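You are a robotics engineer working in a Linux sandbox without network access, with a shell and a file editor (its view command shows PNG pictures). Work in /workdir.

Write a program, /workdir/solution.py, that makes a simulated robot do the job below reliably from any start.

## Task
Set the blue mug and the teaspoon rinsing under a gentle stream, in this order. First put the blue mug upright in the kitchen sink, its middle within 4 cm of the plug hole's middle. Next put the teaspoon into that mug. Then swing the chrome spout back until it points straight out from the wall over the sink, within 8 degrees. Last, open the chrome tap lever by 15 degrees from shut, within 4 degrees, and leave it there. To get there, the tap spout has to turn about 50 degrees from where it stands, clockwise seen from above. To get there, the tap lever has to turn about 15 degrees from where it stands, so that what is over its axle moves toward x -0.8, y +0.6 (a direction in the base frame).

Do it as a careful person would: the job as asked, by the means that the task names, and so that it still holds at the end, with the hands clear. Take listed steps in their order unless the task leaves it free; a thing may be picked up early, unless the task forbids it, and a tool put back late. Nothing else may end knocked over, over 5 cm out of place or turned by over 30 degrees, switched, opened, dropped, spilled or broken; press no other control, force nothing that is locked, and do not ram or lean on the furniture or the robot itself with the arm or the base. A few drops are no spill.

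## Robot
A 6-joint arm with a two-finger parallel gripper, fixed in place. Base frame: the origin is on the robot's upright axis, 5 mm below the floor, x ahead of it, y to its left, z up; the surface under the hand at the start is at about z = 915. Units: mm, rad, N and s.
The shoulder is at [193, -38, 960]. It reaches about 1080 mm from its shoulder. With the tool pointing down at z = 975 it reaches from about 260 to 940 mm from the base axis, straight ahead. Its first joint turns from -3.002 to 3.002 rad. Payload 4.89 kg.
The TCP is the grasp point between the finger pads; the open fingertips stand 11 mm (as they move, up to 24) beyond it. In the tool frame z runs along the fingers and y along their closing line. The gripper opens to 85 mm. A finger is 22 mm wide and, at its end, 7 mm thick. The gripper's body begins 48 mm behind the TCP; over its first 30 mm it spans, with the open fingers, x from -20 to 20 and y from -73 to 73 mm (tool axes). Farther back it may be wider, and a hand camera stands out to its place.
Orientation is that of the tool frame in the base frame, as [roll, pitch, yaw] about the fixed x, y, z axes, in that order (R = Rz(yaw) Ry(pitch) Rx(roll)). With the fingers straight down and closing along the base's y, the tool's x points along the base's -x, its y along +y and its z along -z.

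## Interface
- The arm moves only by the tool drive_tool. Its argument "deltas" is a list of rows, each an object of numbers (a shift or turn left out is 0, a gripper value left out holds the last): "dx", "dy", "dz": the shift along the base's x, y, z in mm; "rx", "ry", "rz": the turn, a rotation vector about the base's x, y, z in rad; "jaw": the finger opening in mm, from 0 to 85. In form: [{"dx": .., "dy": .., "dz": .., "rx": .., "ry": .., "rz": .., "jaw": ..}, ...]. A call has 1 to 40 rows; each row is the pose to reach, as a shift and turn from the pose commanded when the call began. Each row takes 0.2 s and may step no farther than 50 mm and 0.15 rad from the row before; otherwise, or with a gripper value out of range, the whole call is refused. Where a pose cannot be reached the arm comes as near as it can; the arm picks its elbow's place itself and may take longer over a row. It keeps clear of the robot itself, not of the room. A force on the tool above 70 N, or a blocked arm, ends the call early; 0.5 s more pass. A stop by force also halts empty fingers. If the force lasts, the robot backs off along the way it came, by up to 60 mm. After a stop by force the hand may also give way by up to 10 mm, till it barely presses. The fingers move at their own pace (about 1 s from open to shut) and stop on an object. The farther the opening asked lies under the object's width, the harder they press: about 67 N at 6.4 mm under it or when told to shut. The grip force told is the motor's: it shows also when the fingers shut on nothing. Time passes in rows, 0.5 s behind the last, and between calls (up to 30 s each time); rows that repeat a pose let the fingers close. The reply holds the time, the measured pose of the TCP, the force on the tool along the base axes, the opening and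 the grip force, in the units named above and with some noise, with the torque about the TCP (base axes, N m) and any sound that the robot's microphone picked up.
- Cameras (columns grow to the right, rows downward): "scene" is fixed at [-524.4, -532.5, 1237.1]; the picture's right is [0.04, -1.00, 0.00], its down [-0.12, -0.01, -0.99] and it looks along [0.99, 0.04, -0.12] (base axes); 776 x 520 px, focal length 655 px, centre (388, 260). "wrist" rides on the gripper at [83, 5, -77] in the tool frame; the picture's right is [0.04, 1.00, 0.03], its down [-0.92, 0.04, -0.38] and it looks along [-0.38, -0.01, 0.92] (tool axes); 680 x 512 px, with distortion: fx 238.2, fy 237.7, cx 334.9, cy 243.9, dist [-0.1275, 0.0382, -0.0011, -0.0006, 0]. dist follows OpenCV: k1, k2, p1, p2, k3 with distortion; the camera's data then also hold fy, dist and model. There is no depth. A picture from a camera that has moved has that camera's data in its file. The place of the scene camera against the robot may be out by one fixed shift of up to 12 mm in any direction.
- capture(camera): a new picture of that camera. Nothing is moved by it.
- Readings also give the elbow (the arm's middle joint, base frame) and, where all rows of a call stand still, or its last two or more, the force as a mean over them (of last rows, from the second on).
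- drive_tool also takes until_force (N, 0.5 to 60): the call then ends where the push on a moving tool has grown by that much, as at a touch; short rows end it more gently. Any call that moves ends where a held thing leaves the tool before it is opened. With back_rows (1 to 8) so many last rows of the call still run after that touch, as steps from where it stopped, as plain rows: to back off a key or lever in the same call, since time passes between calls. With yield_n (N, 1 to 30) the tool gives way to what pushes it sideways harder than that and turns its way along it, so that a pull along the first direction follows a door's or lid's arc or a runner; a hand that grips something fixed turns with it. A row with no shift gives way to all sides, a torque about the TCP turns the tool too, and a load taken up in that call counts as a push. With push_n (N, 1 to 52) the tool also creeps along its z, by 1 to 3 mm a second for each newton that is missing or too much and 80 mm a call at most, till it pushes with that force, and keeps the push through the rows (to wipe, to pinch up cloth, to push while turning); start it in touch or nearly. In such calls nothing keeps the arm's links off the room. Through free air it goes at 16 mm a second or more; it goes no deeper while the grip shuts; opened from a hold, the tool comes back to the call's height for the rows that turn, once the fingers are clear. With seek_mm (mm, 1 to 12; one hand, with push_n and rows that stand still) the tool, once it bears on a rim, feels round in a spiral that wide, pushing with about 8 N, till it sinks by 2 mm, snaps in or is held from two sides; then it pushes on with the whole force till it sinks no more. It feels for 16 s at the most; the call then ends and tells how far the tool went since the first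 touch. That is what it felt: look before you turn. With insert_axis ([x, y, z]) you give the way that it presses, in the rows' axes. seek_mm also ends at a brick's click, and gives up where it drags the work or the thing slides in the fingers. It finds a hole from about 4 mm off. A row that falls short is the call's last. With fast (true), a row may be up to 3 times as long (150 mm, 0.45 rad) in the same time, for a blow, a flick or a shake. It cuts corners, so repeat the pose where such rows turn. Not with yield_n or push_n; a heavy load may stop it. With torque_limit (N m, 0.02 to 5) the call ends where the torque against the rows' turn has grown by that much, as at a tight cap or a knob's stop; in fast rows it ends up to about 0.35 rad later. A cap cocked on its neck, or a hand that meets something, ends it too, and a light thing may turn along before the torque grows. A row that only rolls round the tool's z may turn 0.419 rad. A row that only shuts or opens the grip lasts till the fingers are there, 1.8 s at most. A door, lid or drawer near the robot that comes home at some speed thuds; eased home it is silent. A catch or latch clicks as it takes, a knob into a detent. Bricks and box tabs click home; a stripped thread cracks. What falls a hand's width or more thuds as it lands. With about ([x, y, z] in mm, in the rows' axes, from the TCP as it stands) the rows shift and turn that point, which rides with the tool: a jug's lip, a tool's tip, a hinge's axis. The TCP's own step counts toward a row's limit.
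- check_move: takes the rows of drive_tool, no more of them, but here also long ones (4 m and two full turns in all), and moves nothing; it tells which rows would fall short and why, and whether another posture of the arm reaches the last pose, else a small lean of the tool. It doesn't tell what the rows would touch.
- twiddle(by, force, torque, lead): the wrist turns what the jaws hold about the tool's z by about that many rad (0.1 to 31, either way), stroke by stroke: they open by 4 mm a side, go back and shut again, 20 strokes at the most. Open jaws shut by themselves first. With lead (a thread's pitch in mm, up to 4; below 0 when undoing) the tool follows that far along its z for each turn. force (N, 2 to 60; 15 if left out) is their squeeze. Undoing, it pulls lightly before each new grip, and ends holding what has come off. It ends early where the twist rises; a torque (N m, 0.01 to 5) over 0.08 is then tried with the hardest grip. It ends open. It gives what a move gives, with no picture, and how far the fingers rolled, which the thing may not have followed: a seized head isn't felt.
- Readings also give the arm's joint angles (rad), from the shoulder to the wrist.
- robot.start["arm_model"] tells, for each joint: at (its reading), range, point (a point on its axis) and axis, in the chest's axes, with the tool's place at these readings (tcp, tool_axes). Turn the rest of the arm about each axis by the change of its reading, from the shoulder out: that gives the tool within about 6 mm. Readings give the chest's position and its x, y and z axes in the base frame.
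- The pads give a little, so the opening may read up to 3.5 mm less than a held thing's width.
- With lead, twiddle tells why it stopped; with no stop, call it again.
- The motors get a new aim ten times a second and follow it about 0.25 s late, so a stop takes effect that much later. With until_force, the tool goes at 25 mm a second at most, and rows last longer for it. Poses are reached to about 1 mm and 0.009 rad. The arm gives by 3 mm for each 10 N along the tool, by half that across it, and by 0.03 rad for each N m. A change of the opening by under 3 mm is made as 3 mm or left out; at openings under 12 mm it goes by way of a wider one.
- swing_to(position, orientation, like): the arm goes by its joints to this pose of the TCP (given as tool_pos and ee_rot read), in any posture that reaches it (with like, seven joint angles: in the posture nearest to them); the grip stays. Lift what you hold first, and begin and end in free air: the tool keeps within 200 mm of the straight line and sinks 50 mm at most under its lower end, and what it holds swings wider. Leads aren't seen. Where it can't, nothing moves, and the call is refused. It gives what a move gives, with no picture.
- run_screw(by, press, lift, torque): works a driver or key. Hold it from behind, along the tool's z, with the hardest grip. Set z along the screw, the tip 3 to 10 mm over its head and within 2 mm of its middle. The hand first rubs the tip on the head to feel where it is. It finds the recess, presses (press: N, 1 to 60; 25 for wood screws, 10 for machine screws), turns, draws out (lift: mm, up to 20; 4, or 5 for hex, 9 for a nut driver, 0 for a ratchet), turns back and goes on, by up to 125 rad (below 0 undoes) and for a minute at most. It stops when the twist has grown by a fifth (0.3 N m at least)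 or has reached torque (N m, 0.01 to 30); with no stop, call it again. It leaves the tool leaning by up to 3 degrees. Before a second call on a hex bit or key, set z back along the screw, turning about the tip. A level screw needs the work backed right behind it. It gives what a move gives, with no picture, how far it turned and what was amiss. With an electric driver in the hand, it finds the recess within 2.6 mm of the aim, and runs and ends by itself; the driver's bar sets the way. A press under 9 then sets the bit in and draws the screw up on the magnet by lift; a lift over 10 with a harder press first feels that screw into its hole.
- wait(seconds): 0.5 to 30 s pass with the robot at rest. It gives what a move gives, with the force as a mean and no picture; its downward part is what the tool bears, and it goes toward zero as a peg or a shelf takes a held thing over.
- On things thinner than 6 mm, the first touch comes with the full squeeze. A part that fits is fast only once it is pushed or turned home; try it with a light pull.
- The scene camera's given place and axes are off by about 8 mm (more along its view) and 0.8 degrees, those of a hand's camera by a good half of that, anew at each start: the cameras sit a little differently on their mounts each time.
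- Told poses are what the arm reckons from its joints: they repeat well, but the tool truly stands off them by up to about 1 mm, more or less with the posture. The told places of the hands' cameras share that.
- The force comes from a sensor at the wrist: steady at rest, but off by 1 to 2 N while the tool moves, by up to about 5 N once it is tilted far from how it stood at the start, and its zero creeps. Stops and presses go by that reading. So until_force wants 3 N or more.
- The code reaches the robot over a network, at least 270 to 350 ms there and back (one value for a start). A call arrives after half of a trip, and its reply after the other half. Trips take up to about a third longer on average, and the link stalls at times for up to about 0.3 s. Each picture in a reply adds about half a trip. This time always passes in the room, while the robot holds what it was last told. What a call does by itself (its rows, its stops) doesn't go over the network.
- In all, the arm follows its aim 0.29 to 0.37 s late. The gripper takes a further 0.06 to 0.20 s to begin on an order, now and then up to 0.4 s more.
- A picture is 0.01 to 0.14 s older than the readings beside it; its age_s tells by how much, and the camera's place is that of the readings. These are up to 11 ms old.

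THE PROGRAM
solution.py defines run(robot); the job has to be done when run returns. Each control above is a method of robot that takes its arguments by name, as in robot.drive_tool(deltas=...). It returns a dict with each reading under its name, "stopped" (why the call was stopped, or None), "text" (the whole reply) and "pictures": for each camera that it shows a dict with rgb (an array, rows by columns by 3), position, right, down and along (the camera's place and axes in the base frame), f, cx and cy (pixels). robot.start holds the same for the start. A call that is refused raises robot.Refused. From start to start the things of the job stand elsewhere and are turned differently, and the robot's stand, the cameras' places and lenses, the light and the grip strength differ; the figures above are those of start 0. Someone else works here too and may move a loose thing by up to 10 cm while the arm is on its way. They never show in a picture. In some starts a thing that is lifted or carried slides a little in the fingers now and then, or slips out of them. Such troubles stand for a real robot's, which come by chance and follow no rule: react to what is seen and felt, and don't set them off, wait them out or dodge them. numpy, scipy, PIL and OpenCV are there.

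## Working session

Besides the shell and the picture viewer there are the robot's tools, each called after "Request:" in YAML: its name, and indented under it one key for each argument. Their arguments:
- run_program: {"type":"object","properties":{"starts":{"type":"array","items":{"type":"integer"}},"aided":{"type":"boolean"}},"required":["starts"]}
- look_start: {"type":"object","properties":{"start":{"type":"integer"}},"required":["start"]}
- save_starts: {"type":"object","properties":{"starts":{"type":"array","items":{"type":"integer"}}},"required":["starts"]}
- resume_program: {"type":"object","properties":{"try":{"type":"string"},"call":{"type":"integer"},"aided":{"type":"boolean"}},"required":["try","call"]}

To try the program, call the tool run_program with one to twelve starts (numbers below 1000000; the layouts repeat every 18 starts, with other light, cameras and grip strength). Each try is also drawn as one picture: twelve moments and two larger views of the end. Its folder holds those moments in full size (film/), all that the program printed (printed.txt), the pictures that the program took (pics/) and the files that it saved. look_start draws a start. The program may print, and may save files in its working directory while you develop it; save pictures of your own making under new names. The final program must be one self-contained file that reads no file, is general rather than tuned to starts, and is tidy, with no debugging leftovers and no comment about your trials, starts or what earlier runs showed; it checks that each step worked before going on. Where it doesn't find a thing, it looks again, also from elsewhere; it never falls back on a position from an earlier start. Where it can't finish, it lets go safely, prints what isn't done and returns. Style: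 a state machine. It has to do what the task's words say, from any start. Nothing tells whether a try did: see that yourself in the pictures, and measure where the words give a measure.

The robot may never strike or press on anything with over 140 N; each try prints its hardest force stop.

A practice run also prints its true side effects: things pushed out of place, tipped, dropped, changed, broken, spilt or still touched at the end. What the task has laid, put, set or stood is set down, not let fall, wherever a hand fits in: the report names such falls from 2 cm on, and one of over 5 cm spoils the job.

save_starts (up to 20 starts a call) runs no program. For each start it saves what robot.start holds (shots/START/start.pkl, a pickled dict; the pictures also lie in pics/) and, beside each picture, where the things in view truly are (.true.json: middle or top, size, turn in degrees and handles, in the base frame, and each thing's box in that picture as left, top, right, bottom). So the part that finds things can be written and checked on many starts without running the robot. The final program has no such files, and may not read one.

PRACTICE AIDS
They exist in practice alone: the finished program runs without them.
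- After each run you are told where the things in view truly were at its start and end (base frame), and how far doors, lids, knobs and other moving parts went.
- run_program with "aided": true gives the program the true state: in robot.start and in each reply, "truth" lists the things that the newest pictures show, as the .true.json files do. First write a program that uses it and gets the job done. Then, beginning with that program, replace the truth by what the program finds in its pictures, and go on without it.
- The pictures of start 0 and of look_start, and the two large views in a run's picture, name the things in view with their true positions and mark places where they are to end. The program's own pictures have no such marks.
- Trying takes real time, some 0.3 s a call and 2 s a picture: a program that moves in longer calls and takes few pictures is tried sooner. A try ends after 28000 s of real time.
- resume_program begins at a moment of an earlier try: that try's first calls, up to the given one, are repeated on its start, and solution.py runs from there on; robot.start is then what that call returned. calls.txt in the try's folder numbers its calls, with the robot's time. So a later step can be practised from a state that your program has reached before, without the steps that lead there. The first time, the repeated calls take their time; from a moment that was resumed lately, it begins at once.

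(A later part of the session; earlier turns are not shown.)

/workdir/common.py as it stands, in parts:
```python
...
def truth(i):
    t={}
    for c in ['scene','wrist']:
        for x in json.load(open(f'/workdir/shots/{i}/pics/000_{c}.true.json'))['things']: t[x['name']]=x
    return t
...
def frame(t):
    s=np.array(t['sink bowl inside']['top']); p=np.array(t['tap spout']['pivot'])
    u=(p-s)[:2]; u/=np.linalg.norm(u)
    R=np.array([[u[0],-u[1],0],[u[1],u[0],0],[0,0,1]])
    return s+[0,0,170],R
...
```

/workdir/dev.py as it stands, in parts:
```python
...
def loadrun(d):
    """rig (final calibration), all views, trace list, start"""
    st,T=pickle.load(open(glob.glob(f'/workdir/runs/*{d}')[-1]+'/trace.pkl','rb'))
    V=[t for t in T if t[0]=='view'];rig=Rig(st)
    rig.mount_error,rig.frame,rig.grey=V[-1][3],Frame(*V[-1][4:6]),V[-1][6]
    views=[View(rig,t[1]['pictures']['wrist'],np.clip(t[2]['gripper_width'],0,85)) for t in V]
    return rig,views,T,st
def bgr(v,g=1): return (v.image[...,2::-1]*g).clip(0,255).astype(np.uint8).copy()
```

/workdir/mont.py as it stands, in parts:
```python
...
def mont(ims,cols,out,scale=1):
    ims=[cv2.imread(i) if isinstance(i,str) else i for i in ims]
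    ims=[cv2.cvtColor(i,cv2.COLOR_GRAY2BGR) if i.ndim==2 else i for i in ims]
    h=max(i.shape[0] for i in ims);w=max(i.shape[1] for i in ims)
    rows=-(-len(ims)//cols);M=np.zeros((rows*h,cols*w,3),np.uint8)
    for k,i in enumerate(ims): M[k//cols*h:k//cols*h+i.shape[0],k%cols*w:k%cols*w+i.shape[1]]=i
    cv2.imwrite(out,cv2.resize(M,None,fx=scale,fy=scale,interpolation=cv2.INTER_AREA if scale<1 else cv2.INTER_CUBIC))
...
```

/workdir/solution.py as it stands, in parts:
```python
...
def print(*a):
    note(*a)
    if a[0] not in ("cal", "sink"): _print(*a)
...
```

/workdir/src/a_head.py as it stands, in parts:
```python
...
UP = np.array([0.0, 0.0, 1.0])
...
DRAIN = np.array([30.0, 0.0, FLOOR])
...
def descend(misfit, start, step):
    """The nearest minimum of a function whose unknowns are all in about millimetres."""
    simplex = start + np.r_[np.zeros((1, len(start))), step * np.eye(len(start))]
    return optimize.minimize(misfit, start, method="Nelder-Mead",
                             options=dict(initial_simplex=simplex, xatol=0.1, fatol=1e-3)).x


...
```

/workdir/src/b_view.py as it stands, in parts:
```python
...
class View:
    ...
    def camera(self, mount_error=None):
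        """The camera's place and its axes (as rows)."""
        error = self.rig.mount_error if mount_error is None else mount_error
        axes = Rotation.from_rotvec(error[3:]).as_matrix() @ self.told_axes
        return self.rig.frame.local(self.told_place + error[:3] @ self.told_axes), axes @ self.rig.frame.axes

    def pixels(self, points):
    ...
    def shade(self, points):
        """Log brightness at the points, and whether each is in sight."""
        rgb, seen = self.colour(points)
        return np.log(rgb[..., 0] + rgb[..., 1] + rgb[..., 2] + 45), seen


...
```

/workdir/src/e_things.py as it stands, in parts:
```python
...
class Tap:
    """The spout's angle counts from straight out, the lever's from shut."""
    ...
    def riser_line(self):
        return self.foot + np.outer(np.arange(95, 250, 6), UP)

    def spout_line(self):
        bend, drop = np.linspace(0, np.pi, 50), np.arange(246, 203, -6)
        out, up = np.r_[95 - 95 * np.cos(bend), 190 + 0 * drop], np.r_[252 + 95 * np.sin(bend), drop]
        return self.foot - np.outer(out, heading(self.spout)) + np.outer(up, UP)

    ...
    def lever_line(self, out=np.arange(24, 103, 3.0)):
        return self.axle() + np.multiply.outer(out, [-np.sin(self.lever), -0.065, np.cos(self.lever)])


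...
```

```bash
cd /workdir && cat src/h_job.py; cat dev.py; cat common.py; cat mont.py
```

```text
# Survey poses as x, y, z, spin, lean and heading of the lean (degrees), over the sink and over the counter.
SINK_TOUR = [(-110, 20, 260, 0, 0, 0), (-70, 60, 270, 80, 0, 0)]
COUNTER_TOUR = [(20, 130, 280, 80, 25, 30), (50, 200, 300, 80, 30, 0), (-60, 340, 355, 80, 30, 0),
                (-150, 350, 340, 80, 0, 0), (-150, 470, 340, 80, 0, 0), (-150, 590, 340, 80, 0, 0),
                (-150, 700, 340, 80, 0, 0), (-190, 660, 340, 0, 0, 0), (-60, 620, 355, -80, 30, 0),
                (-60, 480, 355, -80, 30, 0), (-60, 340, 355, -80, 30, 0), (-190, 500, 340, 0, 0, 0),
                (-190, 350, 340, 0, 0, 0)]
RIM_JAW, SPOON_JAW, SPOUT_JAW, LEVER_JAW = 36.0, 30.0, 50.0, 30.0
SPOON_GRIP = -38.0
LEVER_GOAL = np.radians(15)


class State(enum.Enum):
    """Each value names the method of Job that carries the state out and returns the next."""
    FIND_SINK = "find_sink"
    SURVEY = "survey"
    PICK_MUG = "pick_mug"
    PLACE_MUG = "place_mug"
    CHECK_MUG = "check_mug"
    PICK_SPOON = "pick_spoon"
    PLACE_SPOON = "place_spoon"
    CHECK_SPOON = "check_spoon"
    SWING_SPOUT = "swing_spout"
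    OPEN_LEVER = "open_lever"
    DONE = "done"


def mug_balls(mug):
    """Balls that fill a mug and its handle."""
    ring = (mug.radius - 15) * heading(np.radians(np.arange(0, 360, 60)))
    spots = np.r_[ring, [(mug.radius + 22) * heading(mug.handle) + 15 * UP]]
    centres = (mug.foot + spots[:, None] + np.outer([15, 40, 65], UP)).reshape(-1, 3)
    return np.c_[centres, np.full(len(centres), 19.0)]


def spoon_balls(spoon):
    along = np.arange(-66, 61, 14.0)
    centres = spoon.middle + np.outer(along, heading(spoon.yaw)) + 7 * UP
    return np.c_[centres, np.where(along > 25, 15.0, 8.0)]


class Job:
    def __init__(self, robot):
        self.rig = Rig(robot.start)
        self.room = Room(self.rig)
        self.hand = Hand(robot, self.rig, self.room)
        self.views, self.footprints = [], None
        self.mug = self.held = None
        self.tap = Tap()
        self.finished = set()

    def run(self):
        state, visits = State.FIND_SINK, collections.Counter()
        while state is not State.DONE:
            visits[state] += 1
            DEBUG and note("STATE", state.name)  #DBG
            if visits[state] > 3:
                break
            try:
                state = getattr(self, state.value)()
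            except Setback as setback:
                print(f"{state.value}: {setback}")
                DEBUG and (self.hand.look(), self.hand.robot.capture(camera="scene"))  #DBG
                break

    def tour(self, stops):
        views = []
        for stop in stops:
            if self.hand.travel(make_pose(stop[:3], *np.radians(stop[3:])), OPEN):
                views.append(self.hand.look())
        return views

    def find_sink(self):
        hand, rig = self.hand, self.rig
        score, rig.frame = search_sink([View(rig, hand.robot.start["pictures"]["wrist"], hand.jaw)])
        over_sink = self.tour(SINK_TOUR)
        score, rig.frame = search_sink(over_sink)
        self.views = self.tour(COUNTER_TOUR)
        if not (calibrate(rig, over_sink + self.views) and refine_sink(rig, over_sink + self.views)):
            raise Setback("the pictures don't agree on the sink")
        balance_white(rig, self.views)
        self.measure_tap("spout")
        return State.SURVEY

    def survey(self):
        self.views = self.views or self.tour(COUNTER_TOUR)
        heights, self.footprints = map_clutter(self.views)
        self.room.set_clutter(heights)
        DEBUG and trace("map", heights, self.footprints)  #DBG
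        return State.PICK_SPOON if "mug" in self.finished else State.PICK_MUG

    def take_load(self, balls, point):
        """Note what now rides with the tool, and one point of it."""
        pose = self.hand.pose
        self.hand.load = np.c_[(balls[:, :3] - pose[:3]) @ tool_axes(pose), balls[:, 3]]
        self.held = pose, np.array(point)

    def pick_mug(self):
        hand = self.hand
        cells = grid(MAP_X, MAP_Y, [0])[:, :, 0]
        mug = find_mug(self.views, cells[ndimage.maximum_filter(self.room.heights, 11) > 50])
        self.views = []
        DEBUG and note(mug)  #DBG
        if mug.score < 0.4:
            raise Setback("no blue mug in sight")
        near = np.linalg.norm(cells[:, :, None, :2] - mug_balls(mug)[:, :2], axis=-1).min(-1) < 45
        self.room.set_clutter(self.room.heights * ~(near & (self.room.heights < mug.height + 22)))

        sides, flips, leans = grid(np.radians(np.arange(45, 316, 15)) + mug.handle, [-np.pi / 2, np.pi / 2],
                                   np.radians([-15, 0, 15])).reshape(-1, 3).T
        walls = mug.foot + (mug.radius - 2.5) * heading(sides) + (mug.height - 6) * UP
        grips = make_pose(walls, sides + flips, leans, sides + flips)
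        plans = hand.plans(*(shifted(grips, z * UP) for z in (75, 35, 0)))
        dislike = 40 * np.abs(leans) + 3 * np.abs(np.sin(sides - mug.handle))
        for k in hand.choose(plans, RIM_JAW, dislike, enough=35.0):
            if any(hand.travel(plans[k, 0], jaw, plans[k, 1:]) for jaw in (OPEN, RIM_JAW)):
                break
        else:
            raise Setback("no clear way to the mug")
        seen = fit_mug([hand.look()], mug, 21)
        DEBUG and note(seen)  #DBG
        if seen.score < 0.4 or np.linalg.norm(seen.foot - mug.foot) > 15:
            raise Setback("the mug is no longer there")
        plan = shifted(plans[k], seen.foot - mug.foot)
        self.mug = mug = replace(mug, foot=seen.foot)
        hand.grip(RIM_JAW)
        hand.follow(plan[1:2])
        hand.follow(plan[2:], 5.0, until_force=8)
        hand.grip(0.0)
        self.take_load(mug_balls(mug), mug.foot)
        hand.follow([shifted(hand.pose, 45 * UP)], 10.0)
        DEBUG and hand.look()  #DBG
        return State.PLACE_MUG

    def place_mug(self):
        hand = self.hand
        pose, foot = self.held
        ends = np.array([shifted(swung(pose, foot, turn * UP), DRAIN - foot) for turn in np.radians(np.arange(0, 360, 15))])
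        plans = hand.plans(*(shifted(ends, z * UP) for z in (215, 120, 40)))
        for k in hand.choose(plans, 0.0, 0.0, enough=45.0, touching=True):
            if hand.travel(plans[k, 0], then=plans[k, 1:]):
                break
        else:
            raise Setback("no clear way into the sink")
        hand.follow([shifted(plans[k, 2], -15 * UP)])
        stopped = hand.drive(steps_through([hand.pose, shifted(plans[k, 2], -50 * UP)], 2.0), until_force=6)
        DEBUG and note("mug down", hand.pose - plans[k, 2], stopped)  #DBG
        hand.grip(RIM_JAW)
        hand.load = None
        hand.follow([shifted(hand.pose, 80 * UP)])
        return State.CHECK_MUG

    def check_mug(self):
        views = [self.hand.look_at(DRAIN + 60 * UP, 230, 0.5, toward) for toward in (0.3, -1.1)]
        self.mug = fit_mug(views, replace(self.mug, foot=DRAIN), 60)
        DEBUG and note(self.mug)  #DBG
        self.finished.add("mug")
        return State.SURVEY

    def pick_spoon(self):
        hand = self.hand
        to_things = ndimage.distance_transform_edt(~self.footprints) * CELL

        def ignored(points):
            cells = np.moveaxis(points[..., :2] - [MAP_X[0], MAP_Y[0]], -1, 0) / CELL
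            return ((ndimage.map_coordinates(to_things, cells, order=1, mode="nearest") < 11)
                    | (points[..., 0] < COUNTER_FRONT + 7) | (points[..., 1] < MAP_Y[0]))

        spoons, self.views = find_spoons(self.views, (-300, 220, 270, 720), 0.0, ignored), []
        DEBUG and note(*spoons)  #DBG
        for spoon in spoons:
            views = [hand.look_at(spoon.middle, 200, 0.2, 0.6)]
            spoon = fit_spoon(views, spoon)
            DEBUG and note(spoon)  #DBG
            if spoon.score > 0.15:
                break
        else:
            raise Setback("no teaspoon in sight")
        leans, flips = grid(np.radians(np.arange(15, 56, 5)), [0, np.pi]).reshape(-1, 2).T

        def plans_for(spoon):
            grips = make_pose(spoon.middle + SPOON_GRIP * heading(spoon.yaw), spoon.yaw + flips, leans, spoon.yaw)
            low_corner = np.c_[11 * np.cos(flips), 0 * flips, fingertip(SPOON_JAW) + 0 * flips]
            grips = shifted(grips, -np.einsum("nij,nj->ni", tool_axes(grips), low_corner))
            return hand.plans(backed(shifted(grips, 20 * UP), 40), shifted(grips, 20 * UP), grips)

        plans = plans_for(spoon)
        for k in hand.choose(plans, SPOON_JAW, 30 * np.abs(leans - 0.65), touching=True):
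            if any(hand.travel(plans[k, 0], jaw, plans[k, 1:]) for jaw in (70.0, 50.0, SPOON_JAW)):
                break
        else:
            raise Setback("no clear way to the teaspoon")
        views.append(hand.look())
        spoon = fit_spoon(views, spoon)
        DEBUG and note(spoon, spoon_score(views[-1:], spoon))  #DBG
        if spoon_score(views[-1:], spoon) < 0.12:
            raise Setback("the teaspoon is no longer there")
        plan = plans_for(spoon)[k]
        hand.grip(SPOON_JAW)
        hand.follow([plan[1], shifted(plan[2], 6 * UP)], 5.0, until_force=8)
        stopped = hand.drive(steps_through([hand.pose, shifted(plan[2], -8 * UP)], 1.0), until_force=4)
        DEBUG and note("touch", hand.pose - plan[2], stopped)  #DBG
        hand.follow([shifted(hand.pose, 1.5 * UP)])
        hand.grip(0.0)
        self.take_load(spoon_balls(spoon), spoon.middle + 68 * heading(spoon.yaw) + 8 * UP)
        self.spoon = spoon
        hand.follow(plan[1::-1], 10.0)
        DEBUG and hand.look()  #DBG
        return State.PLACE_SPOON

    def place_spoon(self):
        hand, mug = self.hand, self.mug
        pose, tip = self.held
        slopes, towards = grid(np.radians([60, 68, 76]), np.radians(np.arange(-180, 180, 15))).reshape(-1, 2).T
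        upended = np.array([swung(swung(pose, tip, slope * heading(self.spoon.yaw + np.pi / 2)), tip,
                                  wrap(toward - self.spoon.yaw) * UP) for slope, toward in zip(slopes, towards)])
        reach = (44 / np.tan(slopes))[:, None] * heading(towards)

        def tip_at(share, z):
            return shifted(upended, mug.foot + share * reach + z * UP - tip)

        plans = hand.plans(tip_at(0, 215), tip_at(0, mug.height + 25), tip_at(0, mug.height - 25), tip_at(0.8, 25), tip_at(0.8, 5))
        for k in hand.choose(plans, SPOON_JAW, 20 * np.abs(slopes - 1.3), enough=40.0, touching=True):
            if hand.travel(plans[k, 0], then=plans[k, 1:]):
                break
        else:
            raise Setback("no clear way to the mug in the sink")
        hand.follow(plans[k, 1:2])
        DEBUG and hand.look()  #DBG
        hand.follow(plans[k, 2:4], 4.0, until_force=4)
        stopped = hand.drive(steps_through([hand.pose, shifted(plans[k, 4], -8 * UP)], 1.5), until_force=3)
        DEBUG and note("spoon down", hand.pose - plans[k, 4], stopped)  #DBG
        DEBUG and hand.look()  #DBG
        hand.grip(SPOON_JAW)
        hand.load = None
        hand.follow([backed(hand.pose, 45), shifted(backed(hand.pose, 45), 70 * UP)], 10.0)
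        return State.CHECK_SPOON

    def check_spoon(self):
        views = [self.hand.look_at(self.mug.foot + 90 * UP, 230, 0.35, toward) for toward in (0.3, -1.1)]
        self.finished.add("spoon")
        return State.SWING_SPOUT

    def measure_tap(self, part):
        if part == "spout":
            views = [self.hand.look_at([170, -40, 250], 320, 1.15, toward, np.pi / 2) for toward in (-0.7, 0.1)]
        else:
            views = [self.hand.look_at([225, -50, 115], 220, 0.9, toward) for toward in (0.0, 0.7)]
        tap = fit_tap(views, self.tap, part)
        DEBUG and note(tap, np.degrees(getattr(tap, part)))  #DBG
        if tap.score < 0.15:
            raise Setback(f"the {part} isn't in sight")
        self.tap = tap
        self.room.set_tap([tap])
        return tap

    def turn_part(self, part, goal, grips, dislike, centre, axis, jaws):
        """Grip the spout or the lever in one of the given poses and turn it about its axis to the goal."""
        hand, tap = self.hand, self.tap
        turn = goal - getattr(tap, part)
        after = replace(tap, **{part: goal})
        arcs = [np.array([swung(grip, centre, share * turn * axis) for grip in grips]) for share in np.linspace(0, 1, 7)]
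        plans = hand.plans(backed(grips, 55), *arcs, backed(arcs[-1], 55))
        self.room.set_tap([after], without=part)
        order = hand.choose(plans, jaws[0], dislike)
        self.room.set_tap([tap])
        for k in order:
            if hand.travel(plans[k, 0], jaws[0], plans[k, 1:]):
                break
        else:
            raise Setback(f"no clear way to the {part}")
        hand.follow(plans[k, 1:2], 5.0, until_force=10)
        hand.grip(jaws[1])
        hand.follow(plans[k, 2:-1], 8.0)
        hand.grip(jaws[0])
        hand.follow(plans[k, -1:], 10.0)
        self.tap = after
        self.room.set_tap([after])

    def swing_spout(self):
        tap = self.measure_tap("spout")
        if abs(tap.spout) < np.radians(3):
            self.finished.add("spout")
            return State.OPEN_LEVER
        leans, towards, flips = grid(np.radians([55, 65, 75]), tap.spout + np.radians(np.arange(-45, 46, 15)),
                                     [0, np.pi]).reshape(-1, 3).T
        grips = make_pose(tap.spout_grip(), towards + flips, leans, towards)
        self.turn_part("spout", 0.0, grips, 10 * np.abs(leans - 1.15) + 8 * np.abs(towards - tap.spout + 0.4),
                       np.array(tap.foot), UP, (SPOUT_JAW, 19.0))
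        return State.SWING_SPOUT

    def open_lever(self):
        tap = self.measure_tap("lever")
        if abs(tap.lever - LEVER_GOAL) < np.radians(2):
            self.finished.add("lever")
            self.hand.travel(make_pose([-150, 0, 250]))
            return State.DONE
        leans, towards, flips = grid(np.radians([40, 50, 60]), np.radians(np.arange(0, 46, 7.5)), [0, np.pi]).reshape(-1, 3).T
        grips = backed(make_pose(tap.lever_line(82.0), towards + flips, leans, towards), 6)
        self.turn_part("lever", LEVER_GOAL, grips, 10 * np.abs(leans - 0.9) + 8 * np.abs(towards - 0.4),
                       tap.axle(), np.array([0, -1.0, 0]), (LEVER_JAW, 0.0))
        return State.OPEN_LEVER


def run(robot):
    Job(robot).run()
import itertools,glob,time
from common import *
DBG=[];DEBUG=True; COUNTER_GUESS=912
for f in sorted(glob.glob('/workdir/src/*.py')): exec(compile(open(f).read(),f,'exec'))
np.set_printoptions(precision=2,suppress=True,linewidth=160)
S4=[1,3,4,7,9,10,13,14,17]
def load4(i,cal=True):
    import os
    o,R,st,log=pickle.load(open(f'runs/004_start{i}/log.pkl','rb'))
    rig=Rig(st); rig.frame=Frame([o[0],o[1],912],np.arctan2(R[1,0],R[0,0]))
    f=f'v/cal{i}.pkl'
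    if cal and os.path.exists(f): rig.mount_error,oo,yy=pickle.load(open(f,'rb')); rig.frame=Frame(oo,yy)
    views=[View(rig,c['pictures']['wrist'],85) for r,c in log]
    return rig,views,o
cm=lambda h:cv2.applyColorMap((np.nan_to_num(h,nan=-40)*.72+30).clip(0,255).astype(np.uint8),cv2.COLORMAP_TURBO)
def load4s(i):
    rig,views,o=load4(i);H,hs=pickle.load(open(f'v/st{i}.pkl','rb'))
    for v,h in zip(views[2:],hs): v.heights=h
    return rig,views[2:],H
BLUE={1:(260,551,-45),3:(374,411,132),14:(621,133,14)}
note=print
def trace(*a): pass
def loadrun(d):
    """rig (final calibration), all views, trace list, start"""
    st,T=pickle.load(open(glob.glob(f'/workdir/runs/*{d}')[-1]+'/trace.pkl','rb'))
    V=[t for t in T if t[0]=='view'];rig=Rig(st)
    rig.mount_error,rig.frame,rig.grey=V[-1][3],Frame(*V[-1][4:6]),V[-1][6]
    views=[View(rig,t[1]['pictures']['wrist'],np.clip(t[2]['gripper_width'],0,85)) for t in V]
    return rig,views,T,st
def bgr(v,g=1): return (v.image[...,2::-1]*g).clip(0,255).astype(np.uint8).copy()
import json,pickle,numpy as np
def truth(i):
    t={}
    for c in ['scene','wrist']:
        for x in json.load(open(f'/workdir/shots/{i}/pics/000_{c}.true.json'))['things']: t[x['name']]=x
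    return t
def start(i): return pickle.load(open(f'/workdir/shots/{i}/start.pkl','rb'))
def frame(t):
    s=np.array(t['sink bowl inside']['top']); p=np.array(t['tap spout']['pivot'])
    u=(p-s)[:2]; u/=np.linalg.norm(u)
    R=np.array([[u[0],-u[1],0],[u[1],u[0],0],[0,0,1]])
    return s+[0,0,170],R
import cv2
def camR(p): return np.array([p['right'],p['down'],p['along']],float)
def proj(p,P):
    Q=(np.asarray(P,float)-p['position'])@camR(p).T
    x=Q[...,0]/Q[...,2];y=Q[...,1]/Q[...,2]
    if 'dist' in p:
        k1,k2,p1,p2,k3=p['dist'];r=x*x+y*y;s=1+k1*r+k2*r*r
        x,y=x*s+2*p1*x*y+p2*(r+2*x*x),y*s+p1*(r+2*y*y)+2*p2*x*y
    return np.stack([p['f']*x+p['cx'],p.get('fy',p['f'])*y+p['cy']],-1)
def ray(p,uv):
    K=np.array([[p['f'],0,p['cx']],[0,p.get('fy',p['f']),p['cy']],[0,0,1]])
    n=cv2.undistortPointsIter(np.array(uv,float).reshape(-1,1,2),K,np.array(p.get('dist',[0]*5),float),None,None,(3,50,1e-9))[:,0]
    d=np.c_[n,np.ones(len(n))]@camR(p)
    return d/np.linalg.norm(d,axis=1)[:,None]
def local(p,o,R):
    q=dict(p);q['position']=R.T@(p['position']-o)
    for k in('right','down','along'):q[k]=R.T@p[k]
    return q
def hit(p,uv,ax,val):
    d=ray(p,uv);return p['position']+d*((val-p['position'][ax])/d[:,ax])[:,None]
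from mont import mont
def ortho(p,x0,x1,y0,y1,z,s):
    X,Y=np.meshgrid(np.arange(x0,x1,s),np.arange(y0,y1,s),indexing='ij')
    uv=proj(p,np.stack([X,Y,X*0+z],-1)).astype(np.float32)
    return cv2.remap(p['rgb'][...,::-1],uv[...,0],uv[...,1],cv2.INTER_CUBIC)
import sys,cv2,numpy as np
def mont(ims,cols,out,scale=1):
    ims=[cv2.imread(i) if isinstance(i,str) else i for i in ims]
    ims=[cv2.cvtColor(i,cv2.COLOR_GRAY2BGR) if i.ndim==2 else i for i in ims]
    h=max(i.shape[0] for i in ims);w=max(i.shape[1] for i in ims)
    rows=-(-len(ims)//cols);M=np.zeros((rows*h,cols*w,3),np.uint8)
    for k,i in enumerate(ims): M[k//cols*h:k//cols*h+i.shape[0],k%cols*w:k%cols*w+i.shape[1]]=i
    cv2.imwrite(out,cv2.resize(M,None,fx=scale,fy=scale,interpolation=cv2.INTER_AREA if scale<1 else cv2.INTER_CUBIC))
if __name__=='__main__': mont(sys.argv[4:],int(sys.argv[2]),sys.argv[1],float(sys.argv[3]))
```

```bash
cd /workdir && cat > t_lev.py <<'E'
from dev import *
rig,views,T,st=loadrun('007_start7')
ims=[]
for k,ang in ((45,0),(46,0),(47,12.1),(48,12.1),(43,0),(44,0)):
    v=views[k];tap=Tap(lever=np.radians(ang))
    c=v.pixels(np.array([[228,-55,105.]]))[0];print(v.camera()[0],c)
    S=5;h=64
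    x0,y0=int(c[0]-h),int(c[1]-h)
    im=cv2.copyMakeBorder(bgr(v),100,100,100,100,0)[y0+100:y0+100+2*h,x0+100:x0+100+2*h]
    im=cv2.resize(im,None,fx=S,fy=S,interpolation=cv2.INTER_CUBIC)
    for line,r in ((tap.lever_line(np.arange(0,104,8.)),5),(tap.riser_line(),11.5)):
        side=np.cross(np.gradient(line,axis=0),line-v.camera()[0]);side/=np.linalg.norm(side,axis=1,keepdims=True)
        for p in v.pixels(np.r_[line+r*side,line-r*side]):
            cv2.circle(im,(int((p[0]-x0+.5)*S),int((p[1]-y0+.5)*S)),1,(0,0,255),-1)
    ims.append(im)
mont(ims,3,'v/a.png',1)
E
python3 t_lev.py; grep -v "mv t\|view" runs/007_start7/notes.txt | tail -20; python3 - <<'E'
from common import *
t=truth(7)
for k in t:
    if 'tap' in k: print(t[k])
print(frame(t))
E
```

```text
[ 61.9  -93.48 252.03] [331.33 138.32]
[  95.29 -158.5   252.93] [329.19 136.46]
[ 60.9  -93.44 252.64] [332.05 137.36]
[  95.9  -158.78  252.34] [330.08 135.86]
[-50.65 149.19 378.57] [406.34 152.97]
[-119.47  -67.98  378.07] [408.27 124.45]
choose 1127 1260 178.595 64.422 [-71.58 -74.22  40.     0.1   -0.33  -2.32]
choose 1189 1260 178.63 107.587 [-39.4  -19.34  78.18  -0.31  -0.16  -2.15]
STATE SWING_SPOUT
choose 752 1260 241.778 101.304 [ 52.45 165.51 349.29  -0.74  -0.88   0.87]
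choose 695 1260 242.725 146.547 [-59.32  18.85 349.29   0.11  -1.14   1.67]
Tap(foot=[233.9    2.87   0.  ] spout=0.9 lever=0.0 score=0.47) 51.635
choose 7 42 45.183 36.961 [  8.66  38.12 263.24  -0.8   -0.8   -0.79]
STATE SWING_SPOUT
choose 752 1260 241.778 101.304 [ 52.45 165.51 349.29  -0.74  -0.88   0.87]
choose 695 1260 242.725 104.01 [-59.32  18.85 349.29   0.11  -1.14   1.67]
Tap(foot=[234.77   2.93   0.  ] spout=0.0 lever=0.0 score=0.26) 0.109
STATE OPEN_LEVER
choose 611 1260 130.657 42.73 [ 169.36 -106.92  259.5     0.23   -0.87   -0.26]
choose 373 1260 107.102 46.976 [ 198.77 -125.15  259.5     0.58   -0.69    0.18]
Tap(foot=[234.47  -0.05   0.  ] spout=0.0 lever=0.04 score=0.4) 2.29
choose 28 42 23.492 23.216 [162.51 -82.76 160.46   0.36  -1.02   0.43]
STATE OPEN_LEVER
choose 593 1260 130.657 40.056 [ 169.36 -106.92  259.5     0.23   -0.87   -0.26]
choose 355 1260 104.416 46.976 [ 198.77 -125.15  259.5     0.58   -0.69    0.18]
Tap(foot=[234.95   0.3    0.  ] spout=0.0 lever=0.25 score=0.39) 14.41
{'name': 'tap spout', 'centre': [843.0, -337.0, 1176.0], 'handles': [[768.0, -420.0, 1139.0]], 'moves': 'turns', 'axis': [0.0, 0.0, 1.0], 'pivot': [896.0, -280.0, 996.0], 'now': 50.0, 'shut_open': [0.0, 60.0], 'box': [110, 384, 181, 491]}
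{'name': 'tap lever', 'centre': [893.0, -339.0, 976.0], 'handles': [[893.0, -345.0, 1041.0]], 'moves': 'turns', 'axis': [-0.04, -1.0, 0.0], 'pivot': [894.0, -326.0, 956.0], 'now': 0.0, 'shut_open': [0.0, 40.0]}
(array([ 661., -271.,  904.]), array([[ 0.99926744,  0.03826982,  0.        ],
       [-0.03826982,  0.99926744,  0.        ],
       [ 0.        ,  0.        ,  1.        ]]))
```

View /workdir/v/a.png

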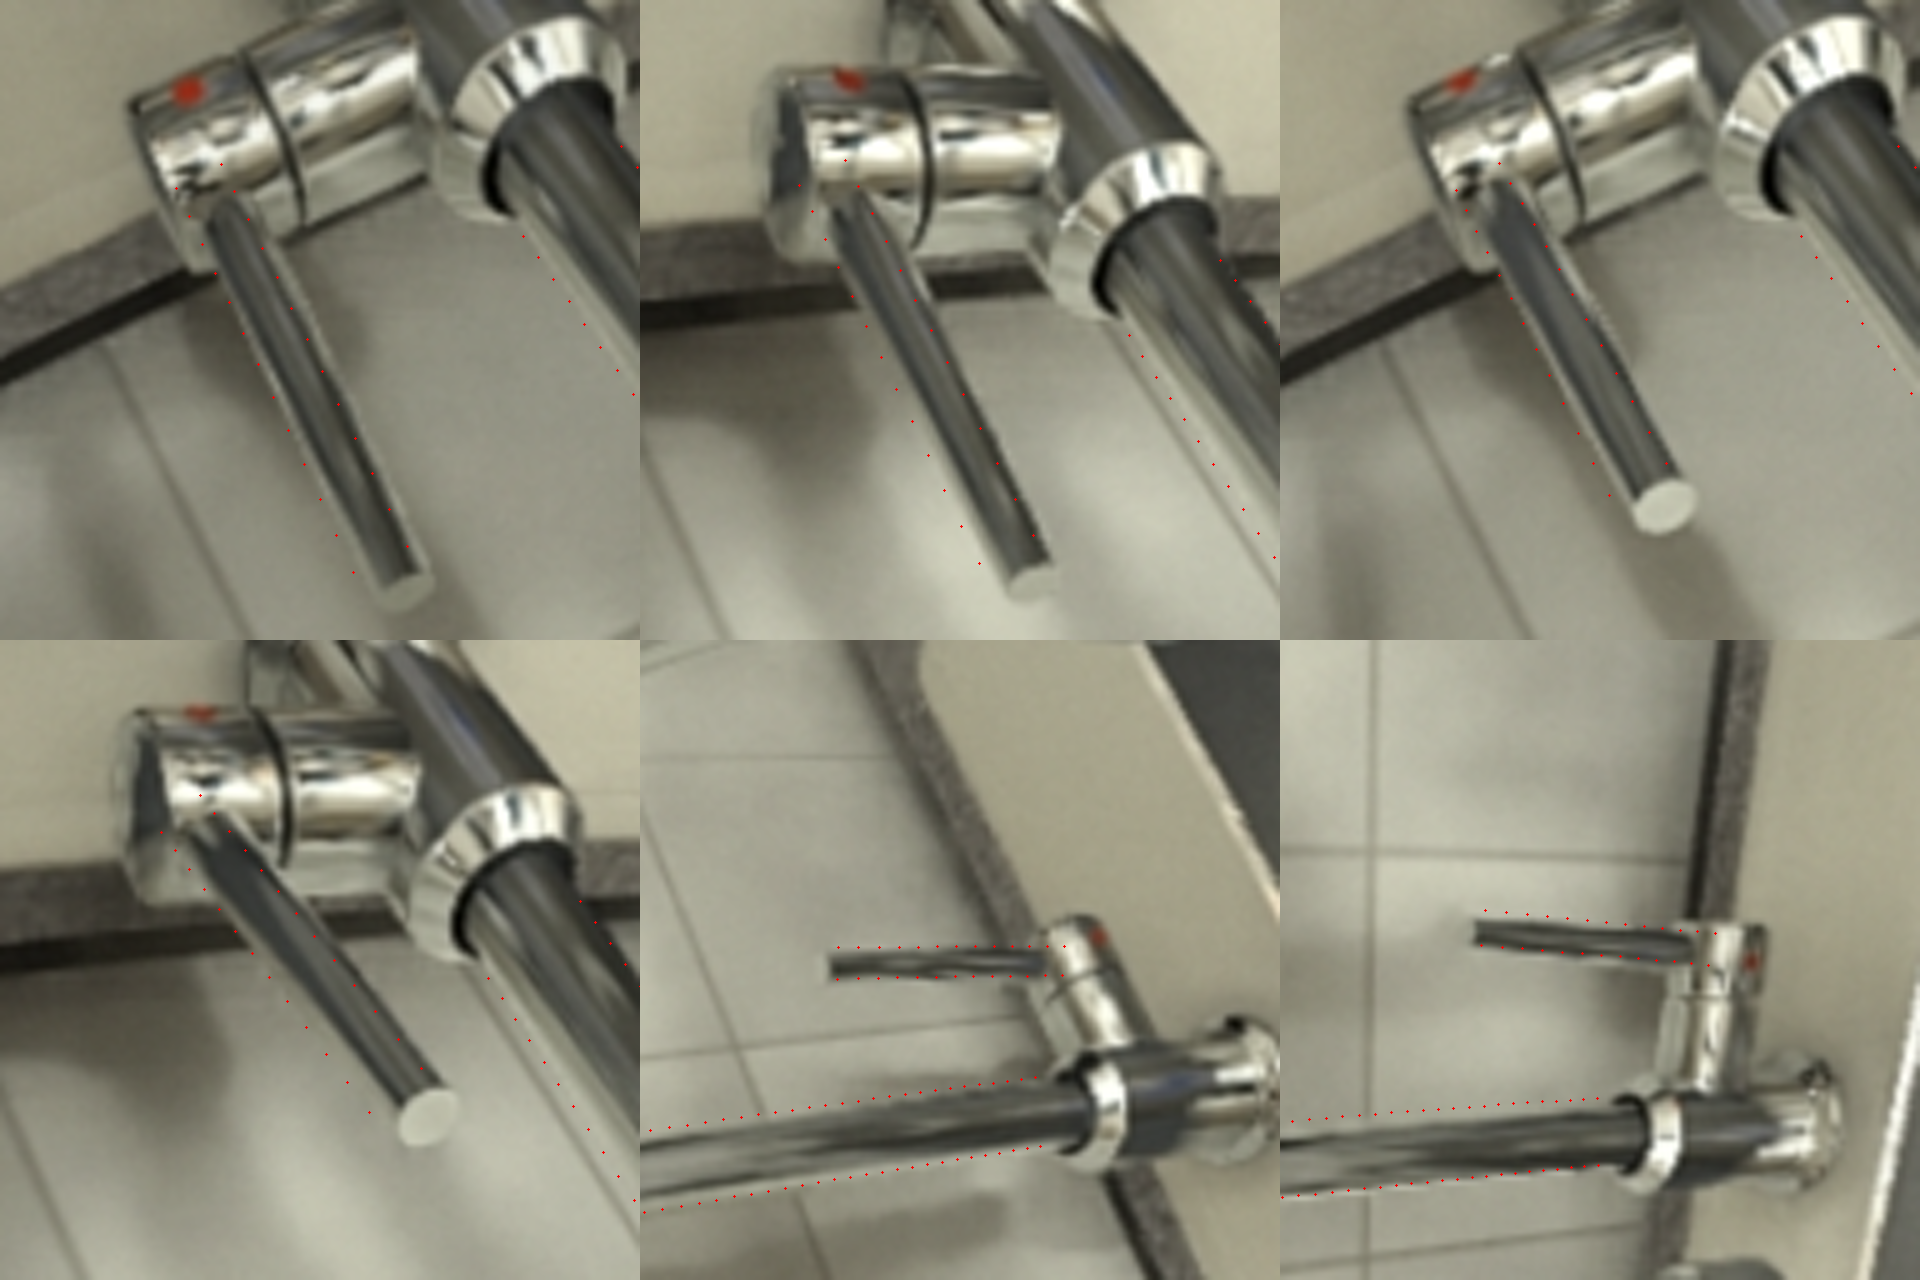

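```bash
cd /workdir && cat > t_lev.py <<'E'
from dev import *
rig,views,T,st=loadrun('007_start7')
print(rig.frame.origin,np.degrees(rig.frame.yaw))
def prof(v,line,rs):
    side=np.cross(np.gradient(line,axis=0),line-v.camera()[0]);side/=np.linalg.norm(side,axis=1,keepdims=True)
    s,seen=v.shade(line+np.multiply.outer(rs,side))
    return s,seen
def ridge(vs,line,r):
    out=[]
    for v in vs:
        s,seen=prof(v,line,r*np.array([-1.5,-1.1,-.55,-.3,.3,.55,1.1,1.5]))
        out.append(np.mean(np.tanh((s[:2].mean(0)-s[2:4].mean(0))/1)+np.tanh((s[6:].mean(0)-s[4:6].mean(0))/1))/2)
    return np.mean(out)
def rod(p): 
    return np.array([235+p[0],-59.5+p[1],52.5])+np.multiply.outer(np.arange(26,98,3.),[-np.sin(p[2]/57.3),p[3]/57.3,np.cos(p[2]/57.3)])
for ks,a in (([45,46],0),([47,48],12),([43,44,45,46],0),([41,42,45,46],0),([41,42],0),([15,16],0)):
    vs=[views[k] for k in ks]
    b=descend(lambda p:-ridge(vs,rod(p),5),np.array([0,0,a,-3.]),1)
    c=descend(lambda p:-ridge(vs,Tap().riser_line()+[p[0],p[1],0],11.5),np.array([0,0.]),1)
    print(ks,b,ridge(vs,rod(b),5),c)
import matplotlib;matplotlib.use('Agg')
E
python3 t_lev.py
```

```text
[ 659.15 -271.65  905.38] -2.4964993253487817
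[45, 46] [-0.35  1.11  0.45 -3.19] 0.37086314 [-1.55  1.82]
[47, 48] [-4.56 -0.45  9.19 -1.75] 0.33998293 [-0.96  2.48]
[43, 44, 45, 46] [-0.51  0.61  0.55 -2.93] 0.42124113 [-2.67  0.94]
[41, 42, 45, 46] [-0.55  0.25  0.83 -2.76] 0.4310783 [-2.72  0.72]
[41, 42] [-0.46  0.08  0.79 -2.68] 0.49689454 [-4.11  1.18]
[15, 16] [-0.46 -0.21  0.85 -2.55] 0.50807524 [-4.43  1.12]Traceback (most recent call last):
  File "/workdir/t_lev.py", line 21, in <module>
    import matplotlib;matplotlib.use('Agg')
    ^^^^^^^^^^^^^^^^^
ModuleNotFoundError: No module named 'matplotlib'
```

```bash
cd /workdir && cat > t_lev.py <<'E'
from dev import *
rig,views,T,st=loadrun('007_start7')
ims=[]
for k,ang in ((41,50),(42,50),(43,0),(44,0)):
    v=views[k];tap=Tap(spout=np.radians(ang))
    im=cv2.resize(bgr(v),None,fx=2,fy=2,interpolation=cv2.INTER_CUBIC)
    for line,r in ((tap.spout_line(),11.5),(tap.riser_line(),11.5)):
        side=np.cross(np.gradient(line,axis=0),line-v.camera()[0]);side/=np.linalg.norm(side,axis=1,keepdims=True)
        for p in v.pixels(np.r_[line+r*side,line-r*side]):
            cv2.circle(im,(int((p[0]+.5)*2),int((p[1]+.5)*2)),1,(0,0,255),-1)
    ims.append(np.rot90(im[50:850,250:1000],-1).copy())
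mont(ims,4,'v/a.png',.6)
E
python3 t_lev.py
```

```text
(no output)
```

View /workdir/v/a.png

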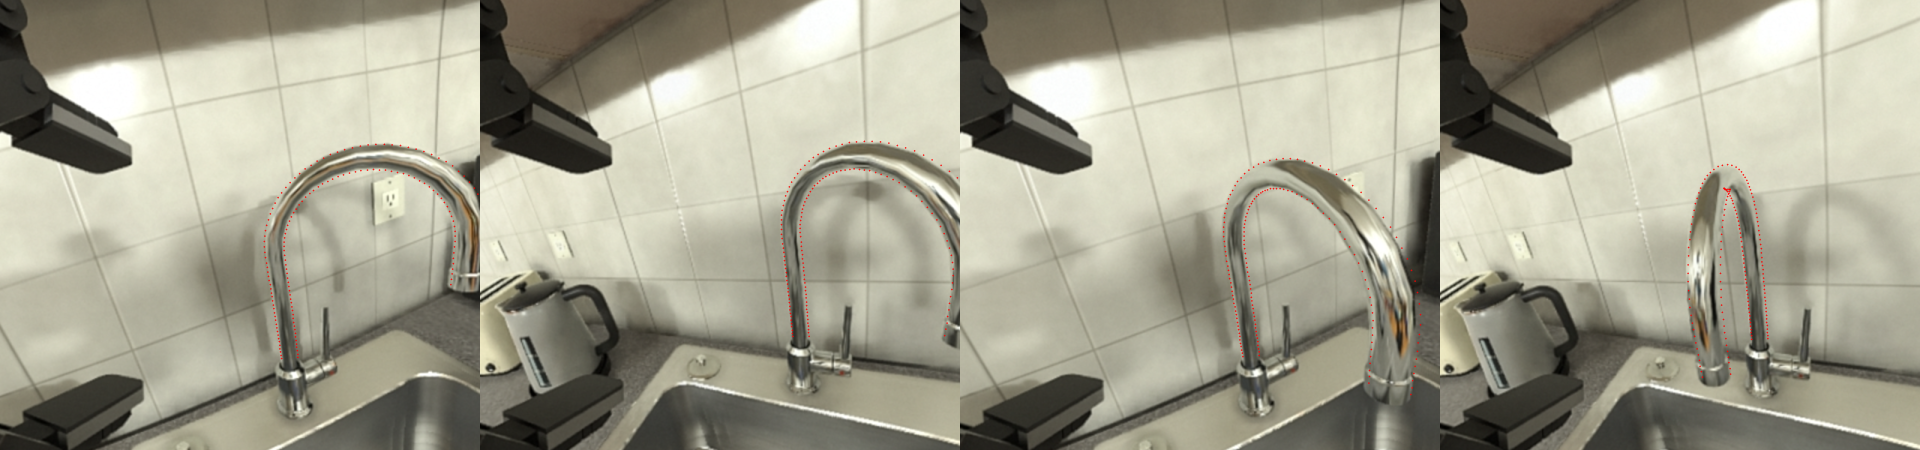

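```bash
cd /workdir && cat > t_lev.py <<'E'
from dev import *
rig,views,T,st=loadrun('007_start7')
ims=[]
for k in (19,20,39,40):
    v=views[k]
    c=v.pixels(np.array([DRAIN+60*UP]))[0].astype(int);h=80
    ims.append(cv2.resize(bgr(v)[c[1]-h:c[1]+h,c[0]-h:c[0]+h],None,fx=2.5,fy=2.5,interpolation=cv2.INTER_CUBIC))
for k in (18,36,37,38):
    ims.append(bgr(views[k])[100:500,135:535])
mont(ims,4,'v/a.png',1)
E
python3 t_lev.py
```

```text
(no output)
```

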